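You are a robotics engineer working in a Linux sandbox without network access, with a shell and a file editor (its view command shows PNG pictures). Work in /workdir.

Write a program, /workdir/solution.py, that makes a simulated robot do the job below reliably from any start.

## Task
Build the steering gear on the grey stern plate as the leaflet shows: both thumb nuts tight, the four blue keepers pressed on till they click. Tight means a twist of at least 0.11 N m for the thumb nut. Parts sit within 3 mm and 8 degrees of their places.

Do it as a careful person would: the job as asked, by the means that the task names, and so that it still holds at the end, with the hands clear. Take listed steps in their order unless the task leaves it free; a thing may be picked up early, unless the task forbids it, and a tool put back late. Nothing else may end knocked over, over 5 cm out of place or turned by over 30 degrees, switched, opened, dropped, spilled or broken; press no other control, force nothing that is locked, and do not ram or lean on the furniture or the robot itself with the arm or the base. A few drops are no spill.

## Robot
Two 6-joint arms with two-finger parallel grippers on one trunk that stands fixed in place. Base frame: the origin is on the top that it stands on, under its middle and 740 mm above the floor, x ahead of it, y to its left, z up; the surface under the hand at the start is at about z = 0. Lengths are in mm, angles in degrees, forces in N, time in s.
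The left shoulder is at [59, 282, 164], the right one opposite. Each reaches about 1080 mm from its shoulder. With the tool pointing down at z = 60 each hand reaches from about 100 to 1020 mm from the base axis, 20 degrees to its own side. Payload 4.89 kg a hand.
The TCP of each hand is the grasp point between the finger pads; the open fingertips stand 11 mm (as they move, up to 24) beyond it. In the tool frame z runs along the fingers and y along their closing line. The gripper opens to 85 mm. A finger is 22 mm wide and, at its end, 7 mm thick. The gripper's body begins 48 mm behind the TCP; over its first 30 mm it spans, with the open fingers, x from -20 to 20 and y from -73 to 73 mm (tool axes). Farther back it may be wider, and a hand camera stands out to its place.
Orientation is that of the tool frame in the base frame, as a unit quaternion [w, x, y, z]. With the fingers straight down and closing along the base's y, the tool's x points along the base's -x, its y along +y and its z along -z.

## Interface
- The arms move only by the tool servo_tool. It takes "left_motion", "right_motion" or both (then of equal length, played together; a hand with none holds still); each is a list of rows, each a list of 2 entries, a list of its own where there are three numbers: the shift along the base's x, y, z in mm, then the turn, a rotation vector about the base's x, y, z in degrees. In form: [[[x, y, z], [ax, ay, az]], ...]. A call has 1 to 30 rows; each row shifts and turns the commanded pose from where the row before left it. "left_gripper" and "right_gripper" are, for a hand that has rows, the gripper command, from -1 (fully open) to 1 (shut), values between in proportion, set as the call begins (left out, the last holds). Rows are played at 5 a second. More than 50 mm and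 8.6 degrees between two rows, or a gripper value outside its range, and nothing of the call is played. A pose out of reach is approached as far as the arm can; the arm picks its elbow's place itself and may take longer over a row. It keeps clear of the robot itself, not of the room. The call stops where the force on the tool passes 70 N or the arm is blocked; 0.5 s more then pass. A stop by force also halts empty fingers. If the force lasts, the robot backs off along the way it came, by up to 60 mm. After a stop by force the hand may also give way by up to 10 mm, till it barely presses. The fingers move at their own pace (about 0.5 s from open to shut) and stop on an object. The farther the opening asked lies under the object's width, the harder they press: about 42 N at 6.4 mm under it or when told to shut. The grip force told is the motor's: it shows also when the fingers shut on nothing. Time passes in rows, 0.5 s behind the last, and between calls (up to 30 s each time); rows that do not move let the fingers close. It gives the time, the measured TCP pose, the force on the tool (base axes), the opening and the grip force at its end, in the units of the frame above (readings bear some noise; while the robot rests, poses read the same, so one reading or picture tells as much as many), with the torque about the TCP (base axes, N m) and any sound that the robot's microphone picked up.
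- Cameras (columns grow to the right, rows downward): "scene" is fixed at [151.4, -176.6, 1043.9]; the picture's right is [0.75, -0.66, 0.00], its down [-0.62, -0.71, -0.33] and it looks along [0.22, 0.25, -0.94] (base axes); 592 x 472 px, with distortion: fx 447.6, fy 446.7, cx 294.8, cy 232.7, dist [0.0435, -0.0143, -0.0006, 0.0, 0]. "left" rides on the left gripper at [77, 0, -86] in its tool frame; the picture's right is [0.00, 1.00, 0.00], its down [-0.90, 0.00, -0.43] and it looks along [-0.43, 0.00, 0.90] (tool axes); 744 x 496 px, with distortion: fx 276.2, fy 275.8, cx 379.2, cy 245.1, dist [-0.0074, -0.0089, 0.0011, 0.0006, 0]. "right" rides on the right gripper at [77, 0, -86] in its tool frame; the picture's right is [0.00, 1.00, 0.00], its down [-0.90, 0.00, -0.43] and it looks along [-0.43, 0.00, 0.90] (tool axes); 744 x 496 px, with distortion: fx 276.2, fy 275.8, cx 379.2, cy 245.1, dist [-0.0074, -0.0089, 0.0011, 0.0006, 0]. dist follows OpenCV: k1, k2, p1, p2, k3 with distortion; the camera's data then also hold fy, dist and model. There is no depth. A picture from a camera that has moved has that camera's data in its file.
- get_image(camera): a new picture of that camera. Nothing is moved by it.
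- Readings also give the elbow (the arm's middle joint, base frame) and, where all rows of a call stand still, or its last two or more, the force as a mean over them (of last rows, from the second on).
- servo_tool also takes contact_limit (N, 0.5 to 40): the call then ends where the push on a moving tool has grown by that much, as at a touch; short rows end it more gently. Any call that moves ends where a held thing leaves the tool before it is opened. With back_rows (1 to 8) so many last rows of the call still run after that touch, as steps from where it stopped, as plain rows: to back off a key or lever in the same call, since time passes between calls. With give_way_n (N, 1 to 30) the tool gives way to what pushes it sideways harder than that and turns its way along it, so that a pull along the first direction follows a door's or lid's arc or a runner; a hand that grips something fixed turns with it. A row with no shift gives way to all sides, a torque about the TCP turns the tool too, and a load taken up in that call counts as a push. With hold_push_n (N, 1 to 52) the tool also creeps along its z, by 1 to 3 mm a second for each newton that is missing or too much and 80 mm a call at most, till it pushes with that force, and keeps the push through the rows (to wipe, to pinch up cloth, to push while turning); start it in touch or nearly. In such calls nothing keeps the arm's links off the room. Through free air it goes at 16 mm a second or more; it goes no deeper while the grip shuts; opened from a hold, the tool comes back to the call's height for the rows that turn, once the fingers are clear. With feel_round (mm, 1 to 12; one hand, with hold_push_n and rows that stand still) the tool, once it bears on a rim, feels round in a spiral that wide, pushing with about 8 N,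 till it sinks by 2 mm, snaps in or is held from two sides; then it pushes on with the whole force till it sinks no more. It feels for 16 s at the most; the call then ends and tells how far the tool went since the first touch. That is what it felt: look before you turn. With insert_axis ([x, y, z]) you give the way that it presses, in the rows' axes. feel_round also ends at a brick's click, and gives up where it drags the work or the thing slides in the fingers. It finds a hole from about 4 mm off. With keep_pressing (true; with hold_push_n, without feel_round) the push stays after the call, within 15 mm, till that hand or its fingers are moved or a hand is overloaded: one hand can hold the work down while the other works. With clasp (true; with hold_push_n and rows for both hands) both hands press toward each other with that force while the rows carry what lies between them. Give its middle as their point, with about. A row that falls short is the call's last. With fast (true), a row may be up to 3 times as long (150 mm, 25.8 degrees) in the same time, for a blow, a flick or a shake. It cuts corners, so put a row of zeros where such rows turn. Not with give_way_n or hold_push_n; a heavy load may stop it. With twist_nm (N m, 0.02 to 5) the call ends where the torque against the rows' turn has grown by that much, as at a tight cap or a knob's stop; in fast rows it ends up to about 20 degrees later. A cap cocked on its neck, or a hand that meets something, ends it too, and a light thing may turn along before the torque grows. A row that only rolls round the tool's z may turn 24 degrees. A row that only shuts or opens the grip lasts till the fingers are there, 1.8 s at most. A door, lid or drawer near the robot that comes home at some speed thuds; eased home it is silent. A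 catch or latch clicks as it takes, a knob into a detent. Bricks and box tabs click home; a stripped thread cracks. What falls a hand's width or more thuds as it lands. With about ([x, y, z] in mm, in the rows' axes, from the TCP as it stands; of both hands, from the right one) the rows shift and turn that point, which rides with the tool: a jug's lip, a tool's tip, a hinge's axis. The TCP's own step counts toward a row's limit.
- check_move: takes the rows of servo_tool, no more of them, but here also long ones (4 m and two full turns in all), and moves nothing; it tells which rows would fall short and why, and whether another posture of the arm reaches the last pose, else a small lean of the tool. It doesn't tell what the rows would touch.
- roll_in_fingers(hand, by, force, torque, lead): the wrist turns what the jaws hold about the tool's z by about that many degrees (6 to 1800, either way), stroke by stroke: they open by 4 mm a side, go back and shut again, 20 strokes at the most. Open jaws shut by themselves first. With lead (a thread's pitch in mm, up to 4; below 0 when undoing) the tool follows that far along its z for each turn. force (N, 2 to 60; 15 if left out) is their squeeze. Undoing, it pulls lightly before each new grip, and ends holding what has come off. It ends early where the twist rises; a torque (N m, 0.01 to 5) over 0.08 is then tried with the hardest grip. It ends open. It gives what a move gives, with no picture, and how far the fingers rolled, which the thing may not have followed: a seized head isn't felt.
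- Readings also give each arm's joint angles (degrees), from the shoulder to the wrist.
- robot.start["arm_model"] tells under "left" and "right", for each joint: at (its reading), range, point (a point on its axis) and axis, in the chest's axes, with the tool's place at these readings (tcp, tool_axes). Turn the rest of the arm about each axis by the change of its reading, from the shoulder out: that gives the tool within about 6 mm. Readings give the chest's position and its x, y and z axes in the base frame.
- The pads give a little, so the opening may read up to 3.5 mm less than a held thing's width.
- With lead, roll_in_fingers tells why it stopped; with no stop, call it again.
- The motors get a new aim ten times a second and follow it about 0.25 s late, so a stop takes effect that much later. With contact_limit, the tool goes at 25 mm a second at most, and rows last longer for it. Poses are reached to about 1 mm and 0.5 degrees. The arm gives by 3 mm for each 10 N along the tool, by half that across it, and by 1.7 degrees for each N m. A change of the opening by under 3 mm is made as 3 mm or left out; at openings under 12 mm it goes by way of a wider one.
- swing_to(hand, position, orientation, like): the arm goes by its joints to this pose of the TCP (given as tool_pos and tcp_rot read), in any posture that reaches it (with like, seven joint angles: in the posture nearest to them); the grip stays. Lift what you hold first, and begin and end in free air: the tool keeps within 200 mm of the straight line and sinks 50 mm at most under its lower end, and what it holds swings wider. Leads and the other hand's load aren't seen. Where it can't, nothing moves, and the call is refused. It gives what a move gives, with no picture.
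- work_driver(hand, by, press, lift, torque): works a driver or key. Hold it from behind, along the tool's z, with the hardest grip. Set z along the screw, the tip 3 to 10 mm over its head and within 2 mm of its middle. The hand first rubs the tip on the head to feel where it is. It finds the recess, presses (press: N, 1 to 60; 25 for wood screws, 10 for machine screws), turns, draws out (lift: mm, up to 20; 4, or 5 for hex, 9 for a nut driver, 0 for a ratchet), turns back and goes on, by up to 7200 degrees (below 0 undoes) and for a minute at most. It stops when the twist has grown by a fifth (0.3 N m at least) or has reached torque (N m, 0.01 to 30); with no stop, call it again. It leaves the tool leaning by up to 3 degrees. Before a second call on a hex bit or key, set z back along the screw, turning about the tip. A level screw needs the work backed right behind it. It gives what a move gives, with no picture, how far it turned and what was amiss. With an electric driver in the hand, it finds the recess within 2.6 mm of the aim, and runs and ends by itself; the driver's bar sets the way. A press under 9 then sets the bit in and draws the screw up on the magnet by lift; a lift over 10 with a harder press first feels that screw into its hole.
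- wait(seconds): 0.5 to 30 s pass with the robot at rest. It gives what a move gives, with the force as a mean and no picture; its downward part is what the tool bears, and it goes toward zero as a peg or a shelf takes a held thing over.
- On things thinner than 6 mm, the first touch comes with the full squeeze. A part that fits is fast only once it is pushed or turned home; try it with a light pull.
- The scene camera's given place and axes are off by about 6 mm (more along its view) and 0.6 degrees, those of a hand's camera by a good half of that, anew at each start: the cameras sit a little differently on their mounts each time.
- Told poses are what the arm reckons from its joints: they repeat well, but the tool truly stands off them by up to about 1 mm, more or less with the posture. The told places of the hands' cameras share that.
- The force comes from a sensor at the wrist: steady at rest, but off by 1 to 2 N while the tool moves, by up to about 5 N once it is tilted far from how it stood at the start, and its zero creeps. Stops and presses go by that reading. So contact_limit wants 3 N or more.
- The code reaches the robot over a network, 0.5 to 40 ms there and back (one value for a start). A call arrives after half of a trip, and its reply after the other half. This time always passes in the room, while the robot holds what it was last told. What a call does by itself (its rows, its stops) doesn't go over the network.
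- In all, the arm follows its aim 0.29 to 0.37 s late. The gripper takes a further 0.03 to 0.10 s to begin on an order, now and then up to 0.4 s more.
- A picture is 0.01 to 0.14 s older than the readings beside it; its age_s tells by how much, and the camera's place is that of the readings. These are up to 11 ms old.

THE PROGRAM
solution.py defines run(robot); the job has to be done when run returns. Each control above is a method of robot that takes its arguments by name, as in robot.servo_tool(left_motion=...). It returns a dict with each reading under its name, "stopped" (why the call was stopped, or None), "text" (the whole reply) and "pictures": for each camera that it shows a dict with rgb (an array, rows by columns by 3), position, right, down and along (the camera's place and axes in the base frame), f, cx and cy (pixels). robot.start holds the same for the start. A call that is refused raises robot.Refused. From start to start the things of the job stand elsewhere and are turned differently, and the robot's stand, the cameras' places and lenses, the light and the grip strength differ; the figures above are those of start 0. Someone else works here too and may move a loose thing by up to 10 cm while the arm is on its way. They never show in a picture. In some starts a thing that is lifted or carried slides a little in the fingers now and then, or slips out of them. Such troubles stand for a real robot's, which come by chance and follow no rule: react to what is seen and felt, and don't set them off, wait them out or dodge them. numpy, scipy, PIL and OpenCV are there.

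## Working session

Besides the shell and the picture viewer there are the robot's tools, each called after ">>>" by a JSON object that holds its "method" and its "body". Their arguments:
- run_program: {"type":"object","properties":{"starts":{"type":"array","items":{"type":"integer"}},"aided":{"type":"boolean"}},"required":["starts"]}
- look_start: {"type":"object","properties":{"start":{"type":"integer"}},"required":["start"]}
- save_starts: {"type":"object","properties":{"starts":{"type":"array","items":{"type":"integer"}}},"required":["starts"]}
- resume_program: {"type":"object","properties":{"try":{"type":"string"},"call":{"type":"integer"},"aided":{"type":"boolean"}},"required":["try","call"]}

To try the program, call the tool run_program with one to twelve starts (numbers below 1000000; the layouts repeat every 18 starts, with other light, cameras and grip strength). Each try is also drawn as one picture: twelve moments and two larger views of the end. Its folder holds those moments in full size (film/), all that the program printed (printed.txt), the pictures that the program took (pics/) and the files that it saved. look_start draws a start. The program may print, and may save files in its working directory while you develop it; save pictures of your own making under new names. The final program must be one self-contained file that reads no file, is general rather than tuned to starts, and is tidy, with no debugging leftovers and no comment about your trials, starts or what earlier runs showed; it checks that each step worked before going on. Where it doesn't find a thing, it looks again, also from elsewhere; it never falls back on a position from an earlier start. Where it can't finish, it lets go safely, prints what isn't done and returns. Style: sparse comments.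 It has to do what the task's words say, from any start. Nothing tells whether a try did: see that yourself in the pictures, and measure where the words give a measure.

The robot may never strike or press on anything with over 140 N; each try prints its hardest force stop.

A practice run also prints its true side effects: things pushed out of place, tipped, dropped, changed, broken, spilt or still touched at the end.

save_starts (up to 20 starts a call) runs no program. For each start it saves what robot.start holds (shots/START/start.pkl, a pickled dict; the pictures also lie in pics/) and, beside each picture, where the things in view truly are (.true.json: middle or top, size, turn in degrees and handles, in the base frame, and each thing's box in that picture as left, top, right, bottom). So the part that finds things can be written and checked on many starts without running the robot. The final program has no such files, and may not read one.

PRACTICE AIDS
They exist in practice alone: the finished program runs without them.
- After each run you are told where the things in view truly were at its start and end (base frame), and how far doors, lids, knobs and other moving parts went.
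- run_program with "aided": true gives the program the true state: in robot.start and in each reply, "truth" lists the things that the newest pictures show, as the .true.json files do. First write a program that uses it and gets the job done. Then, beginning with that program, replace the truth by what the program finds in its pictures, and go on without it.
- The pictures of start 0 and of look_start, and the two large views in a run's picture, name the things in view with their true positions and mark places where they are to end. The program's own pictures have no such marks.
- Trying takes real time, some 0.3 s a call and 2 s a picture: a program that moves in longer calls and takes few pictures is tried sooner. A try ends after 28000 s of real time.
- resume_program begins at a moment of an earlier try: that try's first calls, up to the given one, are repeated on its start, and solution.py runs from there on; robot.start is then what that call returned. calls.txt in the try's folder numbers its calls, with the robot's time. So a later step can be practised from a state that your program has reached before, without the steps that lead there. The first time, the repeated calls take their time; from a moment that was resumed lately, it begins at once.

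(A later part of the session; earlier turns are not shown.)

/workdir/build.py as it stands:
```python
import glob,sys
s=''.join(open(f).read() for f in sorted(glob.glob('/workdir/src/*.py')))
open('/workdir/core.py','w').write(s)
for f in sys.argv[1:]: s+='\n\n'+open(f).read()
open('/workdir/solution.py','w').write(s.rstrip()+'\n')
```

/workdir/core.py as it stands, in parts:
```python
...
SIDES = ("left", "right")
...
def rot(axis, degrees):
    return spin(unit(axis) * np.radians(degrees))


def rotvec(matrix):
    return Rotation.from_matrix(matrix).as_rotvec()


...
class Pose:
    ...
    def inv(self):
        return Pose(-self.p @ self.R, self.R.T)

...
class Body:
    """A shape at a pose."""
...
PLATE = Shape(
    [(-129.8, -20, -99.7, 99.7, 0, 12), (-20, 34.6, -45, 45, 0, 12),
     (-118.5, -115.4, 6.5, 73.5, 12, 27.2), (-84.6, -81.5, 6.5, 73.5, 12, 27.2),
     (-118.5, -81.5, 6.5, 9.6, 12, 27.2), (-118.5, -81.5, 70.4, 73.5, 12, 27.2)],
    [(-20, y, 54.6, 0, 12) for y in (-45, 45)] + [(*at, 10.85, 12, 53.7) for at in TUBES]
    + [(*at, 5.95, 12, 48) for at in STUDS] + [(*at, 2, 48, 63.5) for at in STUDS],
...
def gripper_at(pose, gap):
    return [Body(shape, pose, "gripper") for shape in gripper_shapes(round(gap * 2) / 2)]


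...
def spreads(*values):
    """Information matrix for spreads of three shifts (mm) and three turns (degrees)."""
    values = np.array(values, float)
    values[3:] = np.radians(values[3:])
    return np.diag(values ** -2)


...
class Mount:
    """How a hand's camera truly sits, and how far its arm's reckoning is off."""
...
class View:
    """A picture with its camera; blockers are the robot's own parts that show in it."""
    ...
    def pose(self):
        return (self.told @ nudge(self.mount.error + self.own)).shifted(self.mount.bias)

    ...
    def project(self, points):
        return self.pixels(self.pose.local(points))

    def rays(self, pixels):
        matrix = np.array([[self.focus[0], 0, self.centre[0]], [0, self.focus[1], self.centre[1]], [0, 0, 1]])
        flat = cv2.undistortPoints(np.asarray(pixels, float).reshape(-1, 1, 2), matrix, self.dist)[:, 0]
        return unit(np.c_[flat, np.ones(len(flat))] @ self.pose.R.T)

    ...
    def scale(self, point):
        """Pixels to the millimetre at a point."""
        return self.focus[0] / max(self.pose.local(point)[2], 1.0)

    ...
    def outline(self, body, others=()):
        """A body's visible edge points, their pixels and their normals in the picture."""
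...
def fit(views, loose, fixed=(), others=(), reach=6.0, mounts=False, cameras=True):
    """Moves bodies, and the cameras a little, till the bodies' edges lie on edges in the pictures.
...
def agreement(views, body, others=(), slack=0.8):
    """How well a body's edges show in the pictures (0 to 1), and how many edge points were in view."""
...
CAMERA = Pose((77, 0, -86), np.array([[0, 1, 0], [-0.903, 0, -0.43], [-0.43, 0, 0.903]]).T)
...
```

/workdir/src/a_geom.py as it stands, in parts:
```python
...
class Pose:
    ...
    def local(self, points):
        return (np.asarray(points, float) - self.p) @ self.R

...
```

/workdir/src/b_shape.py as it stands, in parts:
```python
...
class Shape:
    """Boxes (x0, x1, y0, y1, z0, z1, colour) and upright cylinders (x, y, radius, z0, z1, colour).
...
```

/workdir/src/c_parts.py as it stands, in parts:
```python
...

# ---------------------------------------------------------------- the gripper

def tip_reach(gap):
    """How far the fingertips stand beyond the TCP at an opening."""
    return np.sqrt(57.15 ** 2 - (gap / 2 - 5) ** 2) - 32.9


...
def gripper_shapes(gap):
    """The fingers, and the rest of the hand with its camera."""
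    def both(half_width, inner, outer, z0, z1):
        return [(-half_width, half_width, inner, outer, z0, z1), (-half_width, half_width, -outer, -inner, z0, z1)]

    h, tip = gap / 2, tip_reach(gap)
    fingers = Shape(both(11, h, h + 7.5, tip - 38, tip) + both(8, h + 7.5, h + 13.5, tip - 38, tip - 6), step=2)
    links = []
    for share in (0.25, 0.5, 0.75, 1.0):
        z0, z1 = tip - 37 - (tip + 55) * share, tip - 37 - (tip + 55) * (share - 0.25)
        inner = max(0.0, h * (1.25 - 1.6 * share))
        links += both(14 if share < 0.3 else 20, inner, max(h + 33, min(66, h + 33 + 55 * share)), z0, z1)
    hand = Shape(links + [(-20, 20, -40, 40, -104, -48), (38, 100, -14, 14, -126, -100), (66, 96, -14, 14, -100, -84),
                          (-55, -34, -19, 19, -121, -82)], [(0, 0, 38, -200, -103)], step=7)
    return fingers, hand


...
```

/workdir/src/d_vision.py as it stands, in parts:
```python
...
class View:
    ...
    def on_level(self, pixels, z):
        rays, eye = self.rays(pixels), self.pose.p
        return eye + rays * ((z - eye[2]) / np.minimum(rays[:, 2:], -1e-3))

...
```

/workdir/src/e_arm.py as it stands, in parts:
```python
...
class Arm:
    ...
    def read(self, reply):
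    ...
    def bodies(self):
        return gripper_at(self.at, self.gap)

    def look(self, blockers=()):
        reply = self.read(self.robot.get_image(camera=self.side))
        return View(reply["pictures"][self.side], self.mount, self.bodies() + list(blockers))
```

View /workdir/v/a.png

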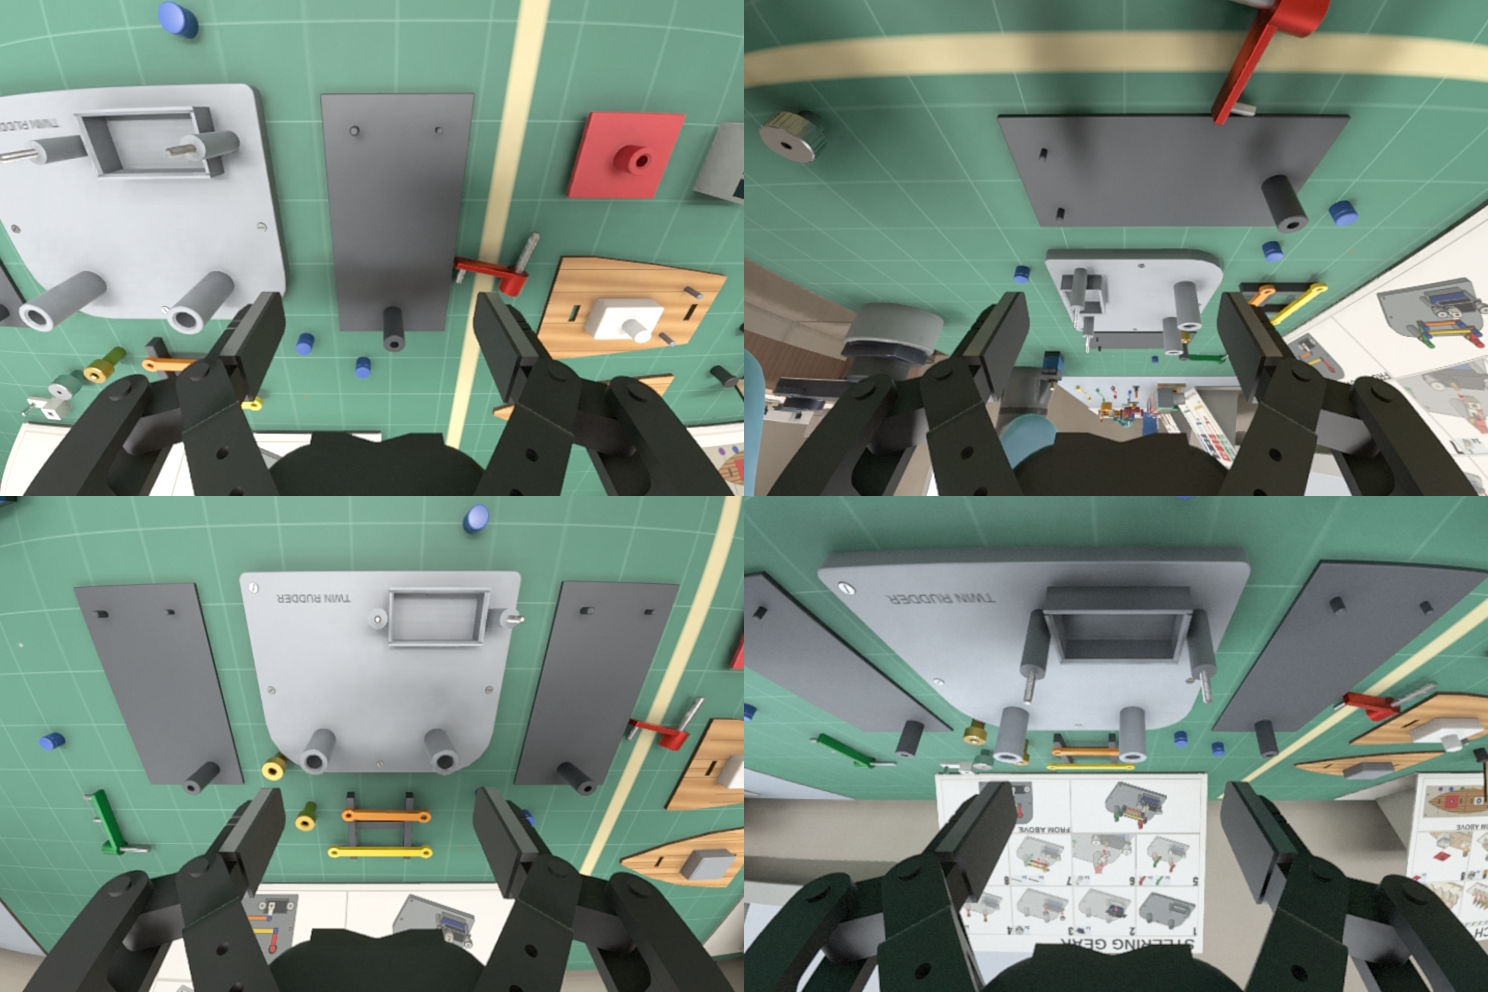

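```bash
cd /workdir && python3 build.py && cat > dv.py <<'EOF'
# development helpers on top of core
from core import *
import pickle,glob,json,time
np.set_printoptions(precision=2,suppress=True,linewidth=200)
def load(f): return pickle.load(open(f,'rb'))
def mkview(pic,mount,gap=85.3):
    v=View(pic,mount); v.blockers=gripper_at(v.told@CAMERA.inv(),gap); return v
def sheet(ims,n,f):
    ims=list(ims)
    while len(ims)%n: ims.append(np.zeros_like(ims[0]))
    cv2.imwrite(f,np.vstack([np.hstack(ims[i:i+n]) for i in range(0,len(ims),n)]))
def show(view,t,half,bodies=(),size=500,label=None,gam=0.7,others=()):
    u=view.project(np.array(t,float)); h=half*view.scale(np.array(t,float)); s=size/(2*h)
    M=np.array([[s,0,size/2-u[0]*s],[0,s,size/2-u[1]*s]])
    im=cv2.warpAffine(view.rgb[...,::-1],M,(size,size),flags=cv2.INTER_CUBIC)
    im=np.ascontiguousarray((255*(im/255.)**gam).astype(np.uint8))
    for b in bodies:
        _,uv,_=view.outline(b,[o for o in list(bodies)+list(others) if o is not b])
        for q in uv@M[:,:2].T+M[:,2]: cv2.circle(im,tuple(int(round(x*16)) for x in q),14,(255,0,255),-1,cv2.LINE_AA,4)
    if label: cv2.putText(im,label,(5,20),0,0.6,(0,0,255),2)
    return im
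def whole(view,bodies=(),k=1,label=None,gam=0.7):
    im=cv2.resize(view.rgb[...,::-1],None,fx=k,fy=k,interpolation=cv2.INTER_CUBIC)
    im=np.ascontiguousarray((255*(im/255.)**gam).astype(np.uint8))
    for b in bodies:
        _,uv,_=view.outline(b,[o for o in bodies if o is not b])
        for q in (uv+0.5)*k-0.5: cv2.circle(im,tuple(int(round(x*16)) for x in q),8,(255,0,255),-1,cv2.LINE_AA,4)
    if label: cv2.putText(im,label,(5,20),0,0.6,(0,0,255),2)
    return im
def tri(pairs):
    A=np.zeros((3,3));b=np.zeros(3)
    for v,u in pairs:
        d=v.rays([u])[0]; M=np.eye(3)-np.outer(d,d); A+=M; b+=M@v.pose.p
    return np.linalg.solve(A,b)
EOF
cat > t1.py <<'EOF'
from dv import *
M={s:Mount() for s in SIDES}
views={s:[mkview(load(f),M[s]) for f in sorted(glob.glob(f'runs/005_start0/plate_{s}_*.pkl'),key=lambda f:int(f.split('_')[-1][:-4]))] for s in SIDES}
plate=Body(PLATE,Pose((373,66,0),rot(Z,1)),'plate')
t=time.time()
fit([views['left'][0],views['left'][5],views['left'][9]],[(plate,spreads(20,20,1,0.1,0.1,5))],reach=20,mounts=True)
print(time.time()-t,plate.pose.p,np.degrees(rotvec(plate.pose.R)),M['left'].error[:3],np.degrees(M['left'].error[3:]))
fit(views['left'],[(plate,spreads(20,20,1,0.1,0.1,5))],reach=6,mounts=True)
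print(time.time()-t,plate.pose.p,np.degrees(rotvec(plate.pose.R)),M['left'].error[:3],np.degrees(M['left'].error[3:]))
fit([views['right'][0],views['right'][5],views['right'][9]],[],[plate],reach=24,mounts=True)
print(M['right'].error[:3],np.degrees(M['right'].error[3:]))
fit(views['right'],[],[plate],reach=6,mounts=True)
print(M['right'].error[:3],np.degrees(M['right'].error[3:]))
for s in SIDES:
    for v in views[s]: print(s,v.own[:3],np.degrees(v.own[3:]),agreement([v],plate),v.noise)
pickle.dump((M,plate.pose),open('cal0.pkl','wb'))
sheet([whole(v,[plate]) for v in (views['left'][0],views['left'][2],views['right'][3],views['right'][6])],2,'v/a.png')
EOF
python3 t1.py
```

```text
0.024921894073486328 [373.  66.   0.] [0. 0. 1.] [0. 0. 0.] [0. 0. 0.]
0.11271142959594727 [373.  66.   0.] [0. 0. 1.] [0. 0. 0.] [0. 0. 0.]
[0. 0. 0.] [0. 0. 0.]
[0. 0. 0.] [0. 0. 0.]
left [0. 0. 0.] [0. 0. 0.] (0.0, 0) 0.8341749310493469
left [0. 0. 0.] [0. 0. 0.] (0.0, 0) 0.8140619993209839
left [0. 0. 0.] [0. 0. 0.] (0.0, 0) 0.8880813121795654
left [0. 0. 0.] [0. 0. 0.] (0.0, 0) 0.9678347110748291
left [0. 0. 0.] [0. 0. 0.] (0.0, 0) 0.8817097544670105
left [0. 0. 0.] [0. 0. 0.] (0.0, 0) 0.9723938703536987
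left [0. 0. 0.] [0. 0. 0.] (0.0, 0) 0.9973852634429932
left [0. 0. 0.] [0. 0. 0.] (0.0, 0) 0.8279495239257812
left [0. 0. 0.] [0. 0. 0.] (0.0, 0) 0.9232147336006165
left [0. 0. 0.] [0. 0. 0.] (0.0, 0) 0.8817546963691711
left [0. 0. 0.] [0. 0. 0.] (0.0, 0) 0.9782109260559082
right [0. 0. 0.] [0. 0. 0.] (0.0, 0) 1.3303296566009521
right [0. 0. 0.] [0. 0. 0.] (0.0, 0) 1.307689905166626
right [0. 0. 0.] [0. 0. 0.] (0.0, 0) 1.4018394947052002
right [0. 0. 0.] [0. 0. 0.] (0.0, 0) 1.3933382034301758
right [0. 0. 0.] [0. 0. 0.] (0.0, 0) 1.3961703777313232
right [0. 0. 0.] [0. 0. 0.] (0.0, 0) 1.4871606826782227
right [0. 0. 0.] [0. 0. 0.] (0.0, 0) 1.536851167678833
right [0. 0. 0.] [0. 0. 0.] (0.0, 0) 1.3297574520111084
right [0. 0. 0.] [0. 0. 0.] (0.0, 0) 1.4145197868347168
right [0. 0. 0.] [0. 0. 0.] (0.0, 0) 1.4005696773529053
right [0. 0. 0.] [0. 0. 0.] (0.0, 0) 1.4896941184997559
```

View /workdir/v/a.png

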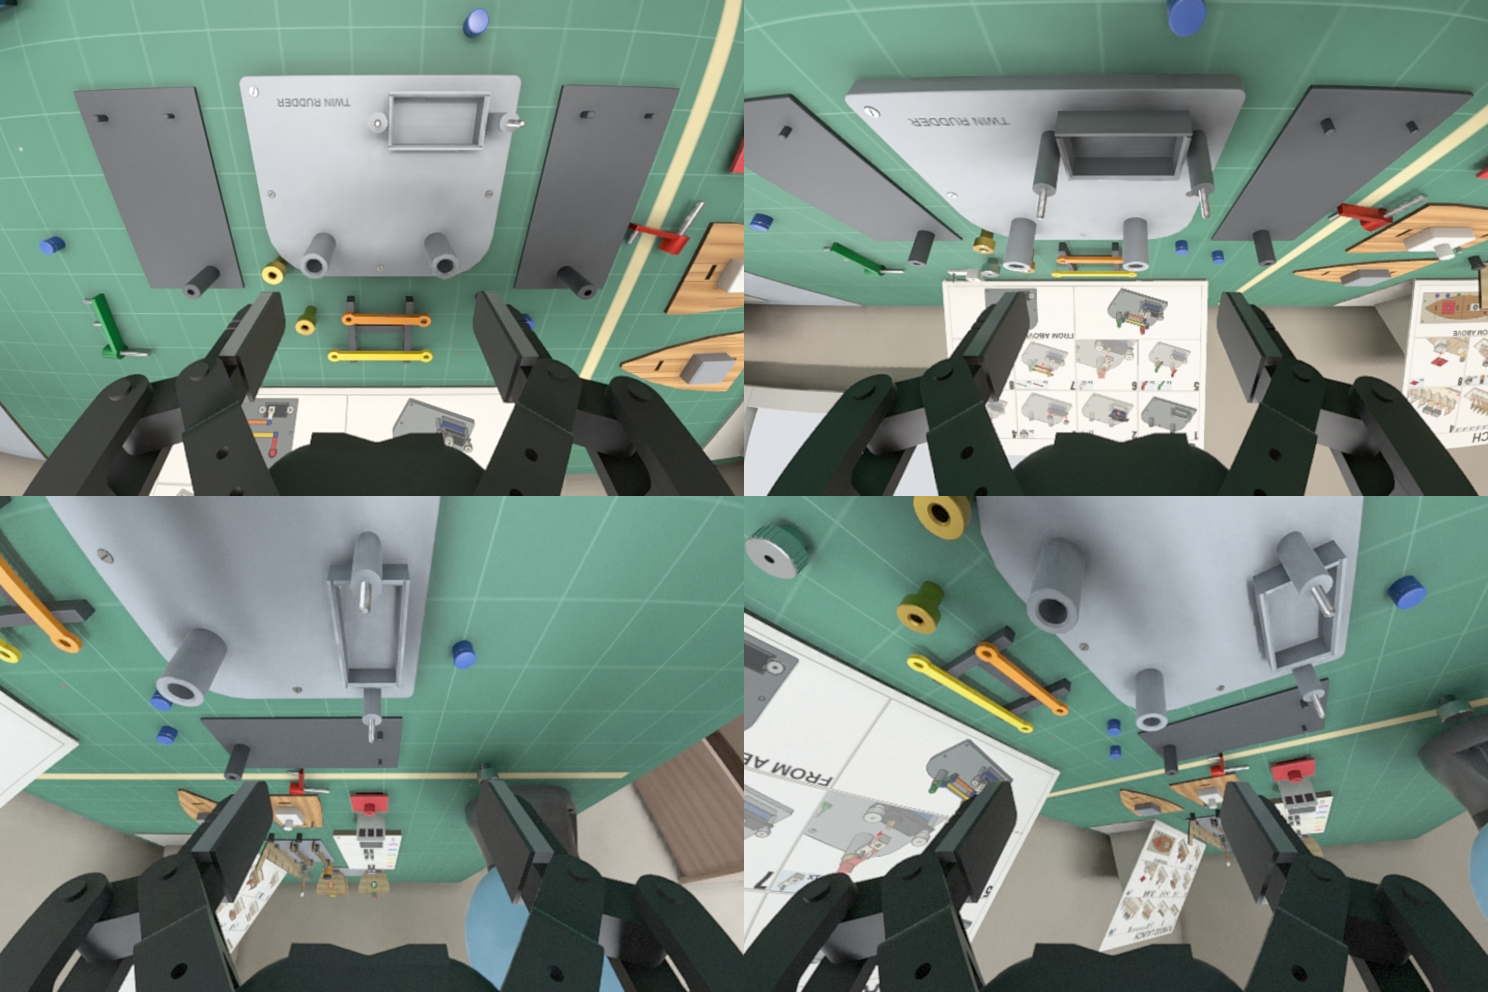

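```bash
cd /workdir && python3 - <<'EOF'
s=open('src/c_parts.py').read()
s=s.replace('''    """The fingers, and the rest of the hand with its camera."""''','''    """The fingers, the rest of the hand, and its camera."""''')
s=s.replace('''    hand = Shape(links + [(-20, 20, -40, 40, -104, -48), (38, 100, -14, 14, -126, -100), (66, 96, -14, 14, -100, -84),
                          (-55, -34, -19, 19, -121, -82)], [(0, 0, 38, -200, -103)], step=7)
    return fingers, hand
''','''    hand = Shape(links + [(-20, 20, -40, 40, -104, -48), (-55, -34, -19, 19, -121, -82)], [(0, 0, 38, -200, -103)],
                 step=7)
    return fingers, hand, CAMERA_CASE
''')
s=s.replace('''# ---------------------------------------------------------------- the gripper

''','''# ---------------------------------------------------------------- the gripper

CAMERA_CASE = Shape([(38, 100, -14, 14, -126, -100), (66, 96, -14, 14, -100, -84)], step=7)


''')
open('src/c_parts.py','w').write(s)
s=open('src/e_arm.py').read()
s=s.replace("self.bodies() + list(blockers))","self.bodies()[:2] + list(blockers))")
open('src/e_arm.py','w').write(s)
s=open('dv.py').read()
s=s.replace("gripper_at(v.told@CAMERA.inv(),gap)","gripper_at(v.told@CAMERA.inv(),gap)[:2]")
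open('dv.py','w').write(s)
EOF
python3 build.py; python3 t1.py
```

```text
0.21190452575683594 [368.39  70.49   0.03] [ 0.03 -0.12  0.09] [ 1.12 -0.18 -2.59] [-0.04 -0.26 -0.13]
0.6330440044403076 [368.54  70.34   0.05] [ 0.   -0.18 -0.12] [ 1.32 -0.22 -2.53] [-0.07 -0.39  0.04]
[2.03 3.21 8.28] [-0.29 -0.06 -0.01]
[3.24 2.56 7.64] [-0.4  -0.14 -0.05]
left [ 0.02 -0.22 -0.05] [-0.02  0.01  0.01] (np.float64(0.8126399015949146), 815) 0.8341749310493469
left [ 0.01 -0.21 -0.09] [ 0.   -0.01  0.03] (np.float64(0.8508239650743935), 863) 0.8140619993209839
left [0.08 0.13 0.15] [ 0.01 -0.01 -0.04] (np.float64(0.7887753938892854), 943) 0.8880813121795654
left [-0.21 -0.22  0.05] [-0.01  0.09  0.08] (np.float64(0.8288970392049291), 923) 0.9678347110748291
left [0.31 0.25 0.19] [ 0.1  -0.17 -0.05] (np.float64(0.7576654725934325), 709) 0.8817097544670105
left [ 0.18 -0.07 -0.1 ] [-0.01 -0.   -0.02] (np.float64(0.8159761107367909), 863) 0.9723938703536987
left [-0.03  0.07 -0.25] [-0.03  0.01 -0.02] (np.float64(0.8331696179809043), 562) 0.9973852634429932
left [-0.22  0.06 -0.09] [-0.03 -0.01  0.01] (np.float64(0.8356822670281854), 315) 0.8279495239257812
left [-0.14 -0.04  0.07] [ 0.04  0.06 -0.01] (np.float64(0.7500524157941678), 741) 0.9232147336006165
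left [-0.06  0.25  0.06] [0.07 0.05 0.02] (np.float64(0.803940077471303), 878) 0.8817546963691711
left [ 0.09 -0.    0.04] [-0.12 -0.03 -0.02] (np.float64(0.785171581735384), 800) 0.9782109260559082
right [ 0.31 -0.97 -0.18] [0.11 0.03 0.03] (np.float64(0.821584353145357), 814) 1.3303296566009521
right [ 0.52 -1.69 -0.13] [-0.07  0.01  0.01] (np.float64(0.8606566440251274), 870) 1.307689905166626
right [ 0.73 -0.33 -1.58] [-0.01  0.02  0.01] (np.float64(0.7434445647220324), 947) 1.4018394947052002
right [1.55 1.45 1.2 ] [-0.01  0.01 -0.08] (np.float64(0.8054980132061893), 644) 1.3933382034301758
right [1.32 1.34 1.26] [-0.1   0.15  0.08] (np.float64(0.745546093727238), 677) 1.3961703777313232
right [-0.25  1.91  1.54] [-0.23  0.03  0.01] (np.float64(0.7971430742335581), 825) 1.4871606826782227
right [1.55 0.11 0.34] [-0.07  0.06 -0.04] (np.float64(0.7717820889603364), 736) 1.536851167678833
right [ 0.23 -0.33 -1.48] [0.06 0.03 0.03] (np.float64(0.8258283422840079), 305) 1.3297574520111084
right [-1.79 -0.79  0.1 ] [ 0.14 -0.17 -0.03] (np.float64(0.7835042310849397), 540) 1.4145197868347168
right [-2.21  0.01  0.28] [ 0.16 -0.15 -0.04] (np.float64(0.8177779145433776), 863) 1.4005696773529053
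right [-1.9  -0.68 -1.29] [-0.02 -0.02  0.01] (np.float64(0.7626000214930941), 982) 1.4896941184997559
```

View /workdir/v/a.png

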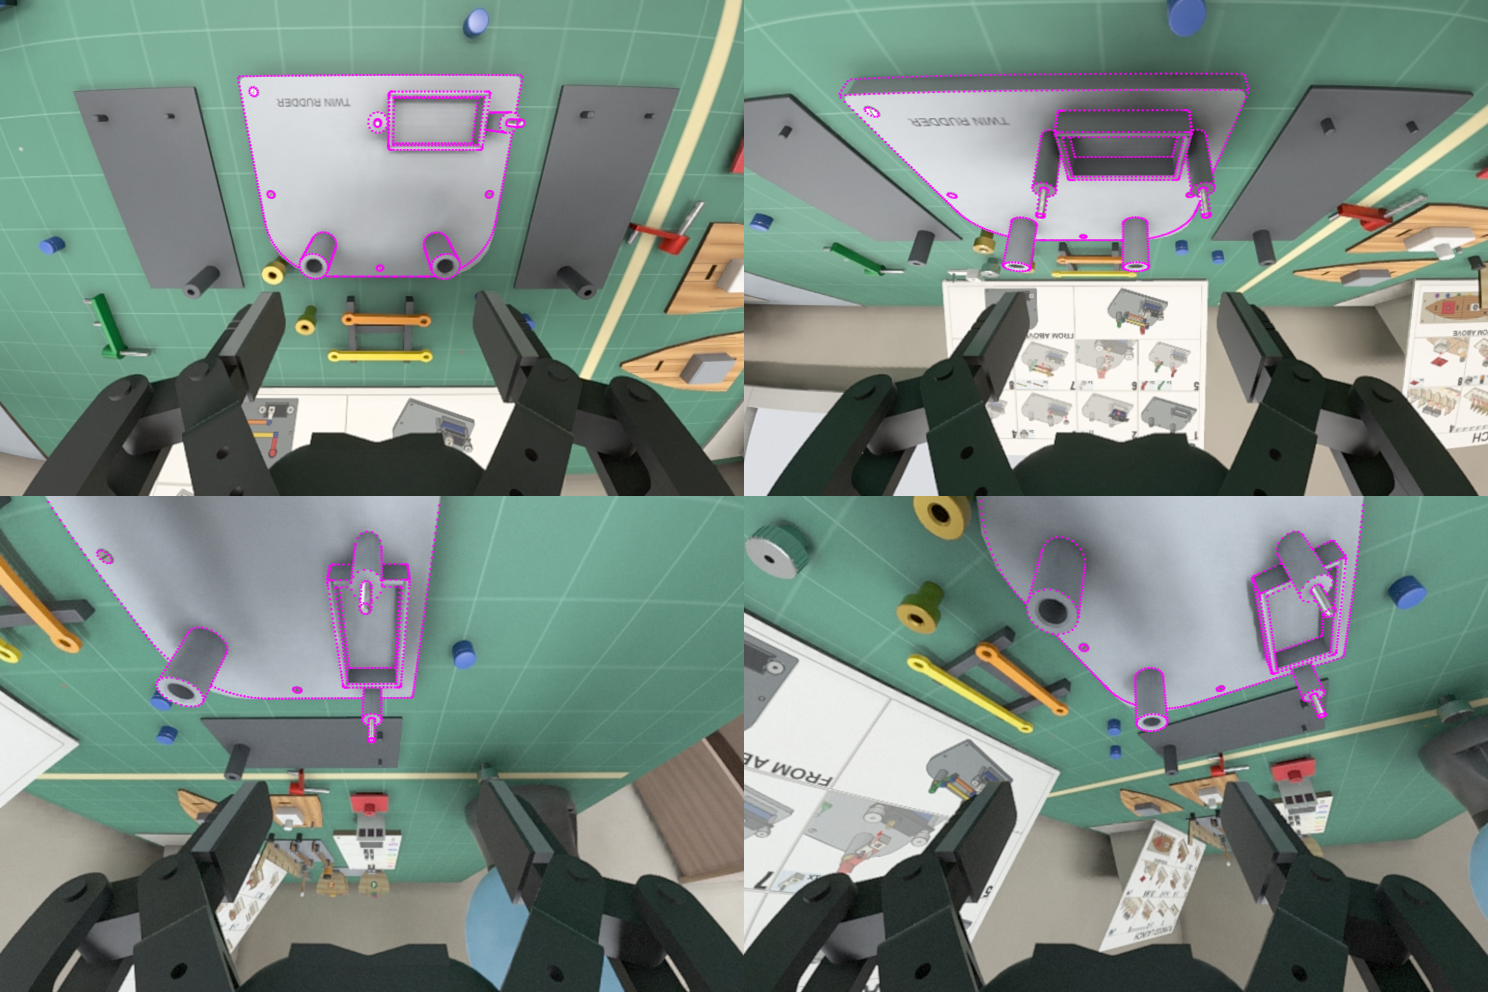

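```bash
cd /workdir && cat > t2.py <<'EOF'
from dv import *
M,pp=load('cal0.pkl')
g=lambda n: mkview(load(f'runs/005_start0/{n}.pkl'),M['left'])
a,b,c=g('stand_left_31'),g('stand_left_32'),g('plate_left_0')
P=lambda *prs: pp.local(tri(prs))
print('corner near-plate/near',P((a,(321,94)),(b,(1040-744,225)),(c,(563,581-496))))
print('corner far-plate/near',P((a,(473,94)),(b,(998-744,116)),(c,(678,585-496))))
print('corner near-plate/far',P((a,(339,330)),(c,(514,783-496))),pp.local(a.on_level([(339,330),(444,330)],3)))
print('post top',P((a,(394,343)),(b,(1293-744,224)),(c,(586,788-496))))
print('peg1 top',P((a,(354,131)),(b,(1060-744,215)),(c,(590,610-496))))
print('peg2 top',P((a,(439,130)),(b,(1043-744,153)),(c,(651,612-496))))
print('other stand',pp.local(c.on_level([(75,588-496),(193,583-496),(243,784-496),(151,784-496)],3)))
print(pp.local(c.on_level([(193,788-496)],38)),pp.local(c.on_level([(98,612-496),(169,612-496)],12)))
vs=[g(f'drag_left_{k}') for k in range(11,16)]+[g(f'tie_left_{k}') for k in range(16,21)]
sheet([show(v,pp((110,0,10)),70,size=500,gam=0.55) for v in vs[:1]+vs[2:3]+vs[4:8]],3,'v/a.png')
EOF
python3 t2.py
```

```text
corner near-plate/near [-124.91  135.67    2.73]
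corner far-plate/near [-124.43  224.52    2.75]
corner near-plate/far [ 53.01 134.89   3.33] [[ 53.82 134.81   2.78]
 [ 53.62 224.83   2.78]]
post top [ 35.39 179.92  36.56]
peg1 top [-105.08  155.67   10.44]
peg2 top [-105.1   205.59    7.79]
other stand [[-123.82 -233.27    3.34]
 [-124.04 -138.66    3.34]
 [  54.95 -138.84    2.78]
 [  55.39 -234.84    2.78]]
[[  35.41 -162.97   37.85]] [[-106.04 -212.49   12.29]
 [-104.58 -156.82   12.28]]
```

View /workdir/v/a.png

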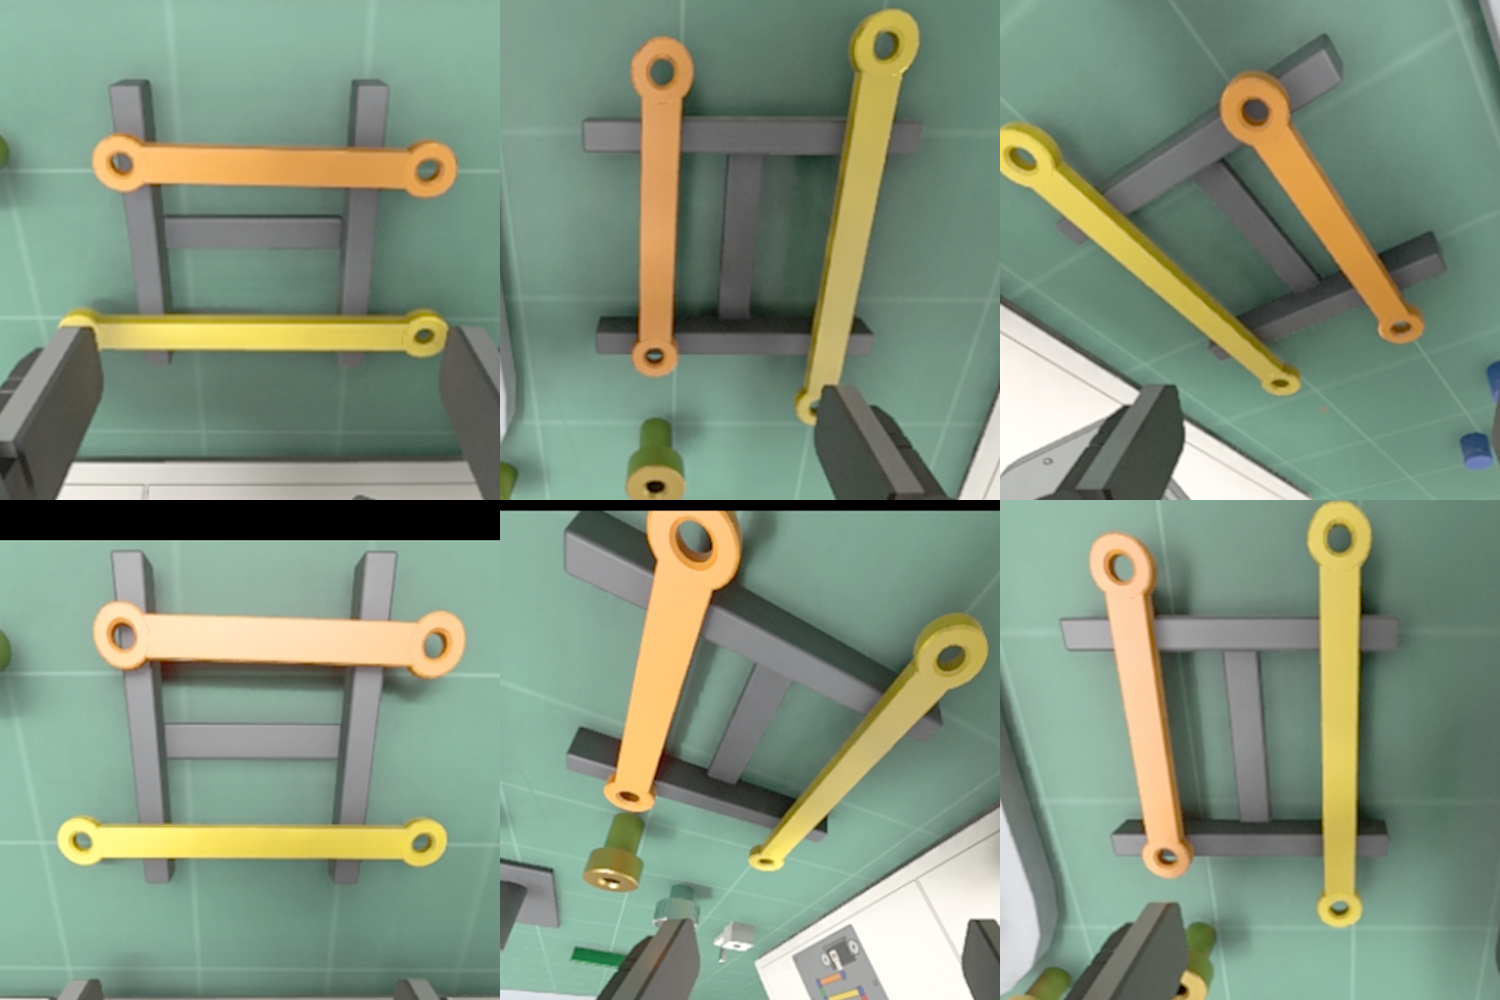

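```bash
cd /workdir && cat > t3.py <<'EOF'
from dv import *
M,pp=load('cal0.pkl')
fs=sorted(glob.glob('runs/005_start0/*_left_*.pkl'))
vs=[mkview(load(f),M['left']) for f in fs]
plate=Body(PLATE,pp,'plate')
fit(vs,[],[plate],reach=3)
parts={
'st1':Shape([(-125,55,135,225,0,3)],step=3),
'post1':Shape([],[(35,180,7,3,36)],[(35,180,3.3,36,1)],step=1.5),
'peg1':Shape([],[(-105,155,2.4,3,11)],step=1),
'peg2':Shape([],[(-105,205,2,3,9)],step=1),
'st2':Shape([(-125,55,-235,-140,0,3)],step=3),
'post2':Shape([],[(35,-163,7,3,36)],[(35,-163,3.3,36,1)],step=1.5),
'peg3':Shape([],[(-105,-157,2,3,11)],step=1),
'peg4':Shape([],[(-105,-212,2.4,3,11)],step=1),
'rack':Shape([(65,155,26,34,0,12),(65,155,-34,-26,0,12),(105,115,-26,26,0,4)],step=2)}
B={k:Body(s,pp,k) for k,s in parts.items()}
for k,b in B.items():
    fit(vs,[(b,spreads(5,5,2,0.01,0.01,0.01))],others=[plate]+[o for o in B.values() if o is not b],reach=5,cameras=False)
    print(k,pp.local(b.pose.p),agreement(vs,b,[plate]))
n=lambda s:vs[[i for i,f in enumerate(fs) if s in f][0]]
bs=list(B.values())
sheet([show(n('stand_left_31'),pp((-35,180,10)),110,bs),show(n('stand_left_32'),pp((-35,180,10)),110,bs),show(n('plate_left_0'),pp((-35,-180,10)),130,bs),show(n('drag_left_11'),pp((110,0,10)),70,bs),show(n('drag_left_13'),pp((110,0,10)),70,bs),show(n('plate_left_9'),pp((-35,-180,10)),130,bs)],3,'v/a.png')
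EOF
python3 t3.py
```

```text
st1 [-0.37 -0.08  0.64] (np.float64(0.8398223979978715), 3961)
post1 [-0.28 -0.01  1.38] (np.float64(0.47563992493103935), 1749)
peg1 [-0.19 -0.05  1.66] (np.float64(0.7767226996724459), 512)
peg2 [-0.25 -0.23 -0.48] (np.float64(0.6047846359552838), 359)
st2 [-0.26  1.87  0.5 ] (np.float64(0.8062413568245342), 2739)
post2 [-0.17 -1.31  1.14] (np.float64(0.6606405157444999), 1240)
peg3 [-0.11 -2.32 -0.84] (np.float64(0.6628657379724324), 362)
peg4 [-0.05 -3.19  1.42] (np.float64(0.831329843679337), 364)
rack [-2.12  0.08 -0.38] (np.float64(0.527514282118634), 10654)
```

View /workdir/v/a.png

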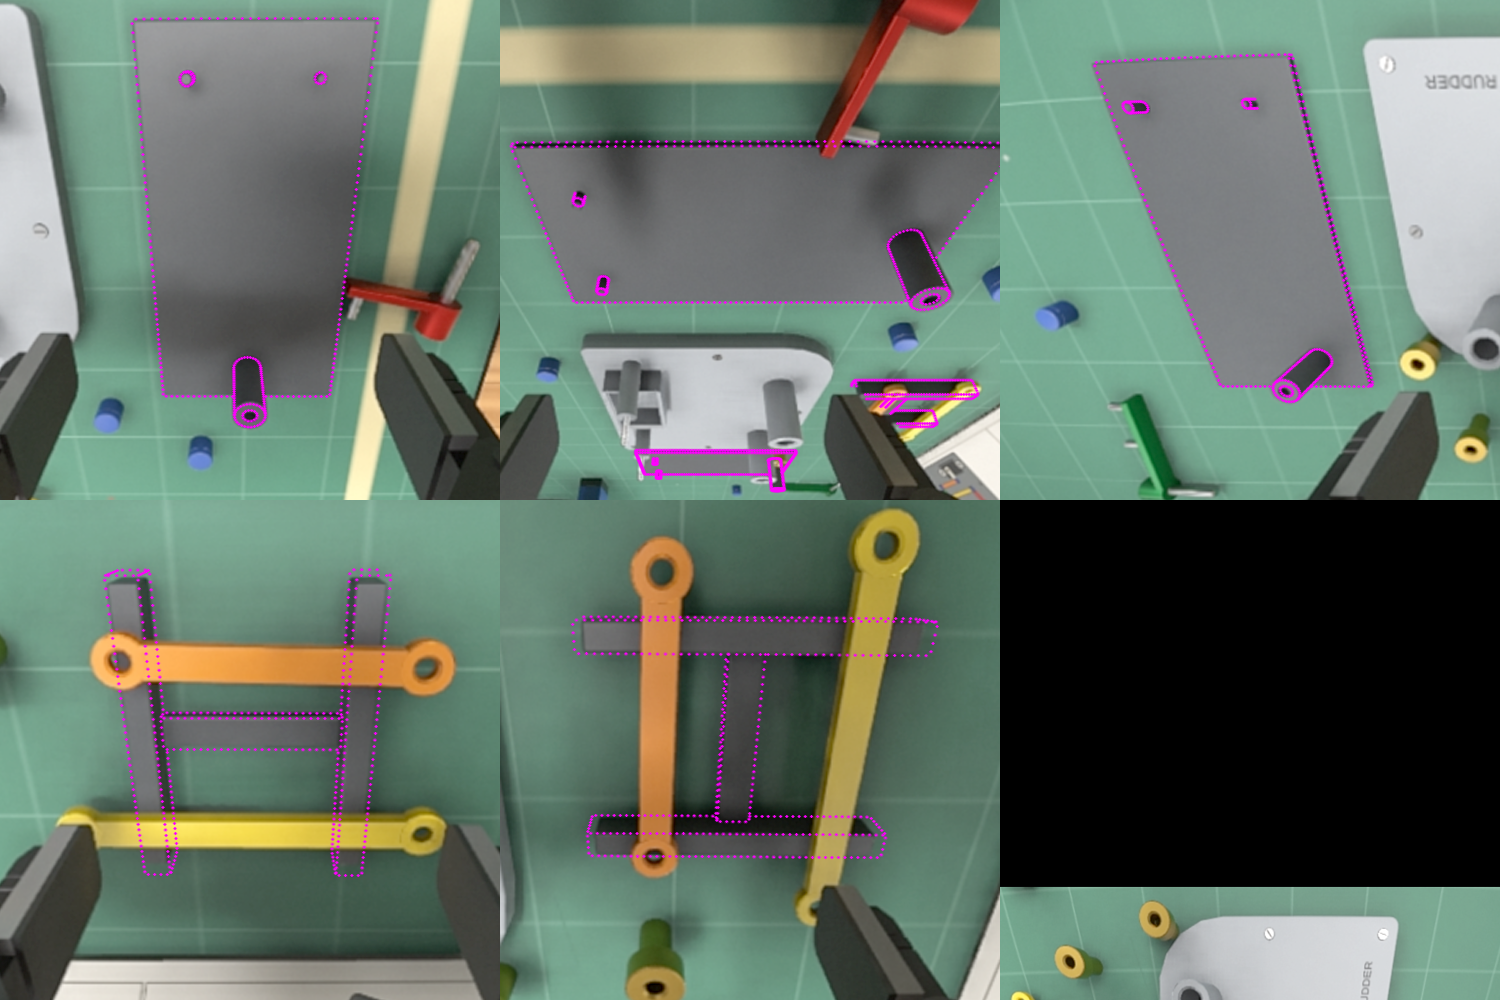

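```bash
cd /workdir && python3 - <<'EOF'
import pickle,numpy as np
for s in (0,1,5,9,14):
    st=pickle.load(open(f'shots/{s}/start.pkl','rb'))
    print(s,st['left_tool_pos'],st['right_tool_pos'],st['pictures']['scene']['position'],st['chest position'])
print(st['arm_model']['left'])
print(st.keys())
import json,glob
for s in range(18):
    seen={}
    for f in glob.glob(f'shots/{s}/pics/*.true.json'):
        for t in json.load(open(f))['things']:
            if t['name'] not in ('steering servo','rudder bush','red tiller','green tiller','servo horn','tie bar','drag link','thumb nut','link keeper'): seen[t['name']]=(t['centre'],t['size'],t['yaw'])
    print(s,seen)
EOF
```

```text
0 [599.1, 282.1, 327.1] [502.3, -250.0, 365.3] [ 151.4 -176.6 1043.9] [-0.1, 0.0, 163.9]
1 [552.9, 257.9, 272.1] [564.5, -228.4, 340.4] [154.6 792.5 473.4] [0.1, -0.1, 164.1]
5 [466.9, 85.6, 354.3] [625.2, -505.8, 276.4] [ 115.4 -264.6 1092.3] [0.1, -0.1, 163.9]
9 [577.5, 266.2, 314.9] [615.3, -295.0, 294.6] [ -83.7   57.3 1072.4] [-0.2, -0.1, 163.9]
14 [627.8, 279.0, 325.6] [618.7, -282.4, 341.6] [ -73.5   46.2 1400.9] [0.1, -0.1, 163.9]
{'at': [0.69, 10.53, 0.0, 81.55, 92.1, 89.98, 0.71], 'range': [[-170.0, 170.0], [-95.0, 112.0], [0.0, 0.0], [2.0, 164.0], [-66.0, 273.0], [-170.0, 170.0], [-175.0, 175.0]], 'point': [[60.0, 420.0, 0.0], [58.3, 282.0, 0.0], [58.3, 282.0, 0.0], [137.6, 412.1, 417.9], [529.3, 407.3, 403.6], [527.7, 280.4, 403.6], [627.8, 279.1, 303.7]], 'axis': [[0.0, 0.0, -1.0], [0.0121, 0.9999, 0.0], [0.0, 0.0, 0.0], [0.0121, 0.9999, 0.0], [-0.0121, -0.9999, 0.0], [0.9999, -0.0121, 0.0003], [-0.0003, 0.0004, 1.0]], 'slides': [False, False, False, False, False, False, False], 'tcp': [627.8, 279.0, 161.6], 'tool_axes': [[-1.0, -0.0003, -0.0003], [-0.0003, 1.0, -0.0004], [0.0003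, -0.0004, -1.0]]}
dict_keys(['stopped', 'text', 'time_s', 'left_tool_pos', 'left_tcp_rot', 'left_force', 'left_torque', 'left_finger_gap', 'left_grip_force', 'left_joint angles', 'left_elbow', 'right_tool_pos', 'right_tcp_rot', 'right_force', 'right_torque', 'right_finger_gap', 'right_grip_force', 'right_joint angles', 'right_elbow', 'chest position', 'chest axes', 'pictures', 'arm_model'])
0 {'leaflet': ([667.0, 31.0, 133.0], [420.0, 193.0, 265.0], -89.0), 'fore deck': ([535.0, 441.0, 9.0], [167.0, 104.0, 18.0], -90.0)}
1 {'leaflet': ([667.0, 57.0, 133.0], [420.0, 193.0, 265.0], -89.0), 'fore deck': ([535.0, 441.0, 9.0], [167.0, 104.0, 18.0], -90.0)}
2 {'leaflet': ([638.0, -146.0, 133.0], [420.0, 193.0, 265.0], -90.0), 'fore deck': ([535.0, 341.0, 9.0], [167.0, 104.0, 18.0], -90.0)}
3 {'leaflet': ([656.0, 29.0, 133.0], [420.0, 193.0, 265.0], -94.0)}
4 {'leaflet': ([591.0, -106.0, 133.0], [420.0, 193.0, 265.0], -89.0), 'fore deck': ([485.0, 341.0, 9.0], [167.0, 104.0, 18.0], -90.0), 'aft deck': ([355.0, 345.0, 16.0], [139.0, 104.0, 32.0], -90.0)}
5 {'leaflet': ([662.0, -39.0, 133.0], [420.0, 193.0, 265.0], -88.0)}
6 {'leaflet': ([661.0, -78.0, 133.0], [420.0, 193.0, 265.0], -91.0)}
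7 {'leaflet': ([664.0, -29.0, 133.0], [420.0, 193.0, 265.0], -91.0)}
8 {'leaflet': ([614.0, -20.0, 133.0], [420.0, 193.0, 265.0], -90.0), 'fore deck': ([485.0, 391.0, 9.0], [167.0, 104.0, 18.0], -90.0)}
9 {'leaflet': ([647.0, 28.0, 133.0], [420.0, 193.0, 265.0], -91.0), 'fore deck': ([535.0, 441.0, 9.0], [167.0, 104.0, 18.0], -90.0)}
10 {'leaflet': ([664.0, 30.0, 133.0], [420.0, 193.0, 265.0], -90.0), 'fore deck': ([535.0, 441.0, 9.0], [167.0, 104.0, 18.0], -90.0)}
11 {'leaflet': ([646.0, 31.0, 133.0], [420.0, 193.0, 265.0], -93.0), 'fore deck': ([535.0, 441.0, 9.0], [167.0, 104.0, 18.0], -90.0)}
12 {'leaflet': ([664.0, 30.0, 133.0], [420.0, 193.0, 265.0], -90.0), 'fore deck': ([535.0, 441.0, 9.0], [167.0, 104.0, 18.0], -90.0)}
13 {'leaflet': ([664.0, 27.0, 133.0], [420.0, 193.0, 265.0], -92.0)}
14 {'leaflet': ([658.0, 19.0, 133.0], [420.0, 193.0, 265.0], -88.0), 'fore deck': ([535.0, 441.0, 9.0], [167.0, 104.0, 18.0], -90.0)}
15 {'leaflet': ([609.0, -36.0, 133.0], [420.0, 193.0, 265.0], -91.0)}
16 {'leaflet': ([642.0, -3.0, 133.0], [420.0, 193.0, 265.0], -89.0), 'fore deck': ([535.0, 341.0, 9.0], [167.0, 104.0, 18.0], -90.0)}
17 {'leaflet': ([645.0, 11.0, 133.0], [420.0, 193.0, 265.0], -93.0), 'fore deck': ([535.0, 391.0, 9.0], [167.0, 104.0, 18.0], -90.0)}
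```

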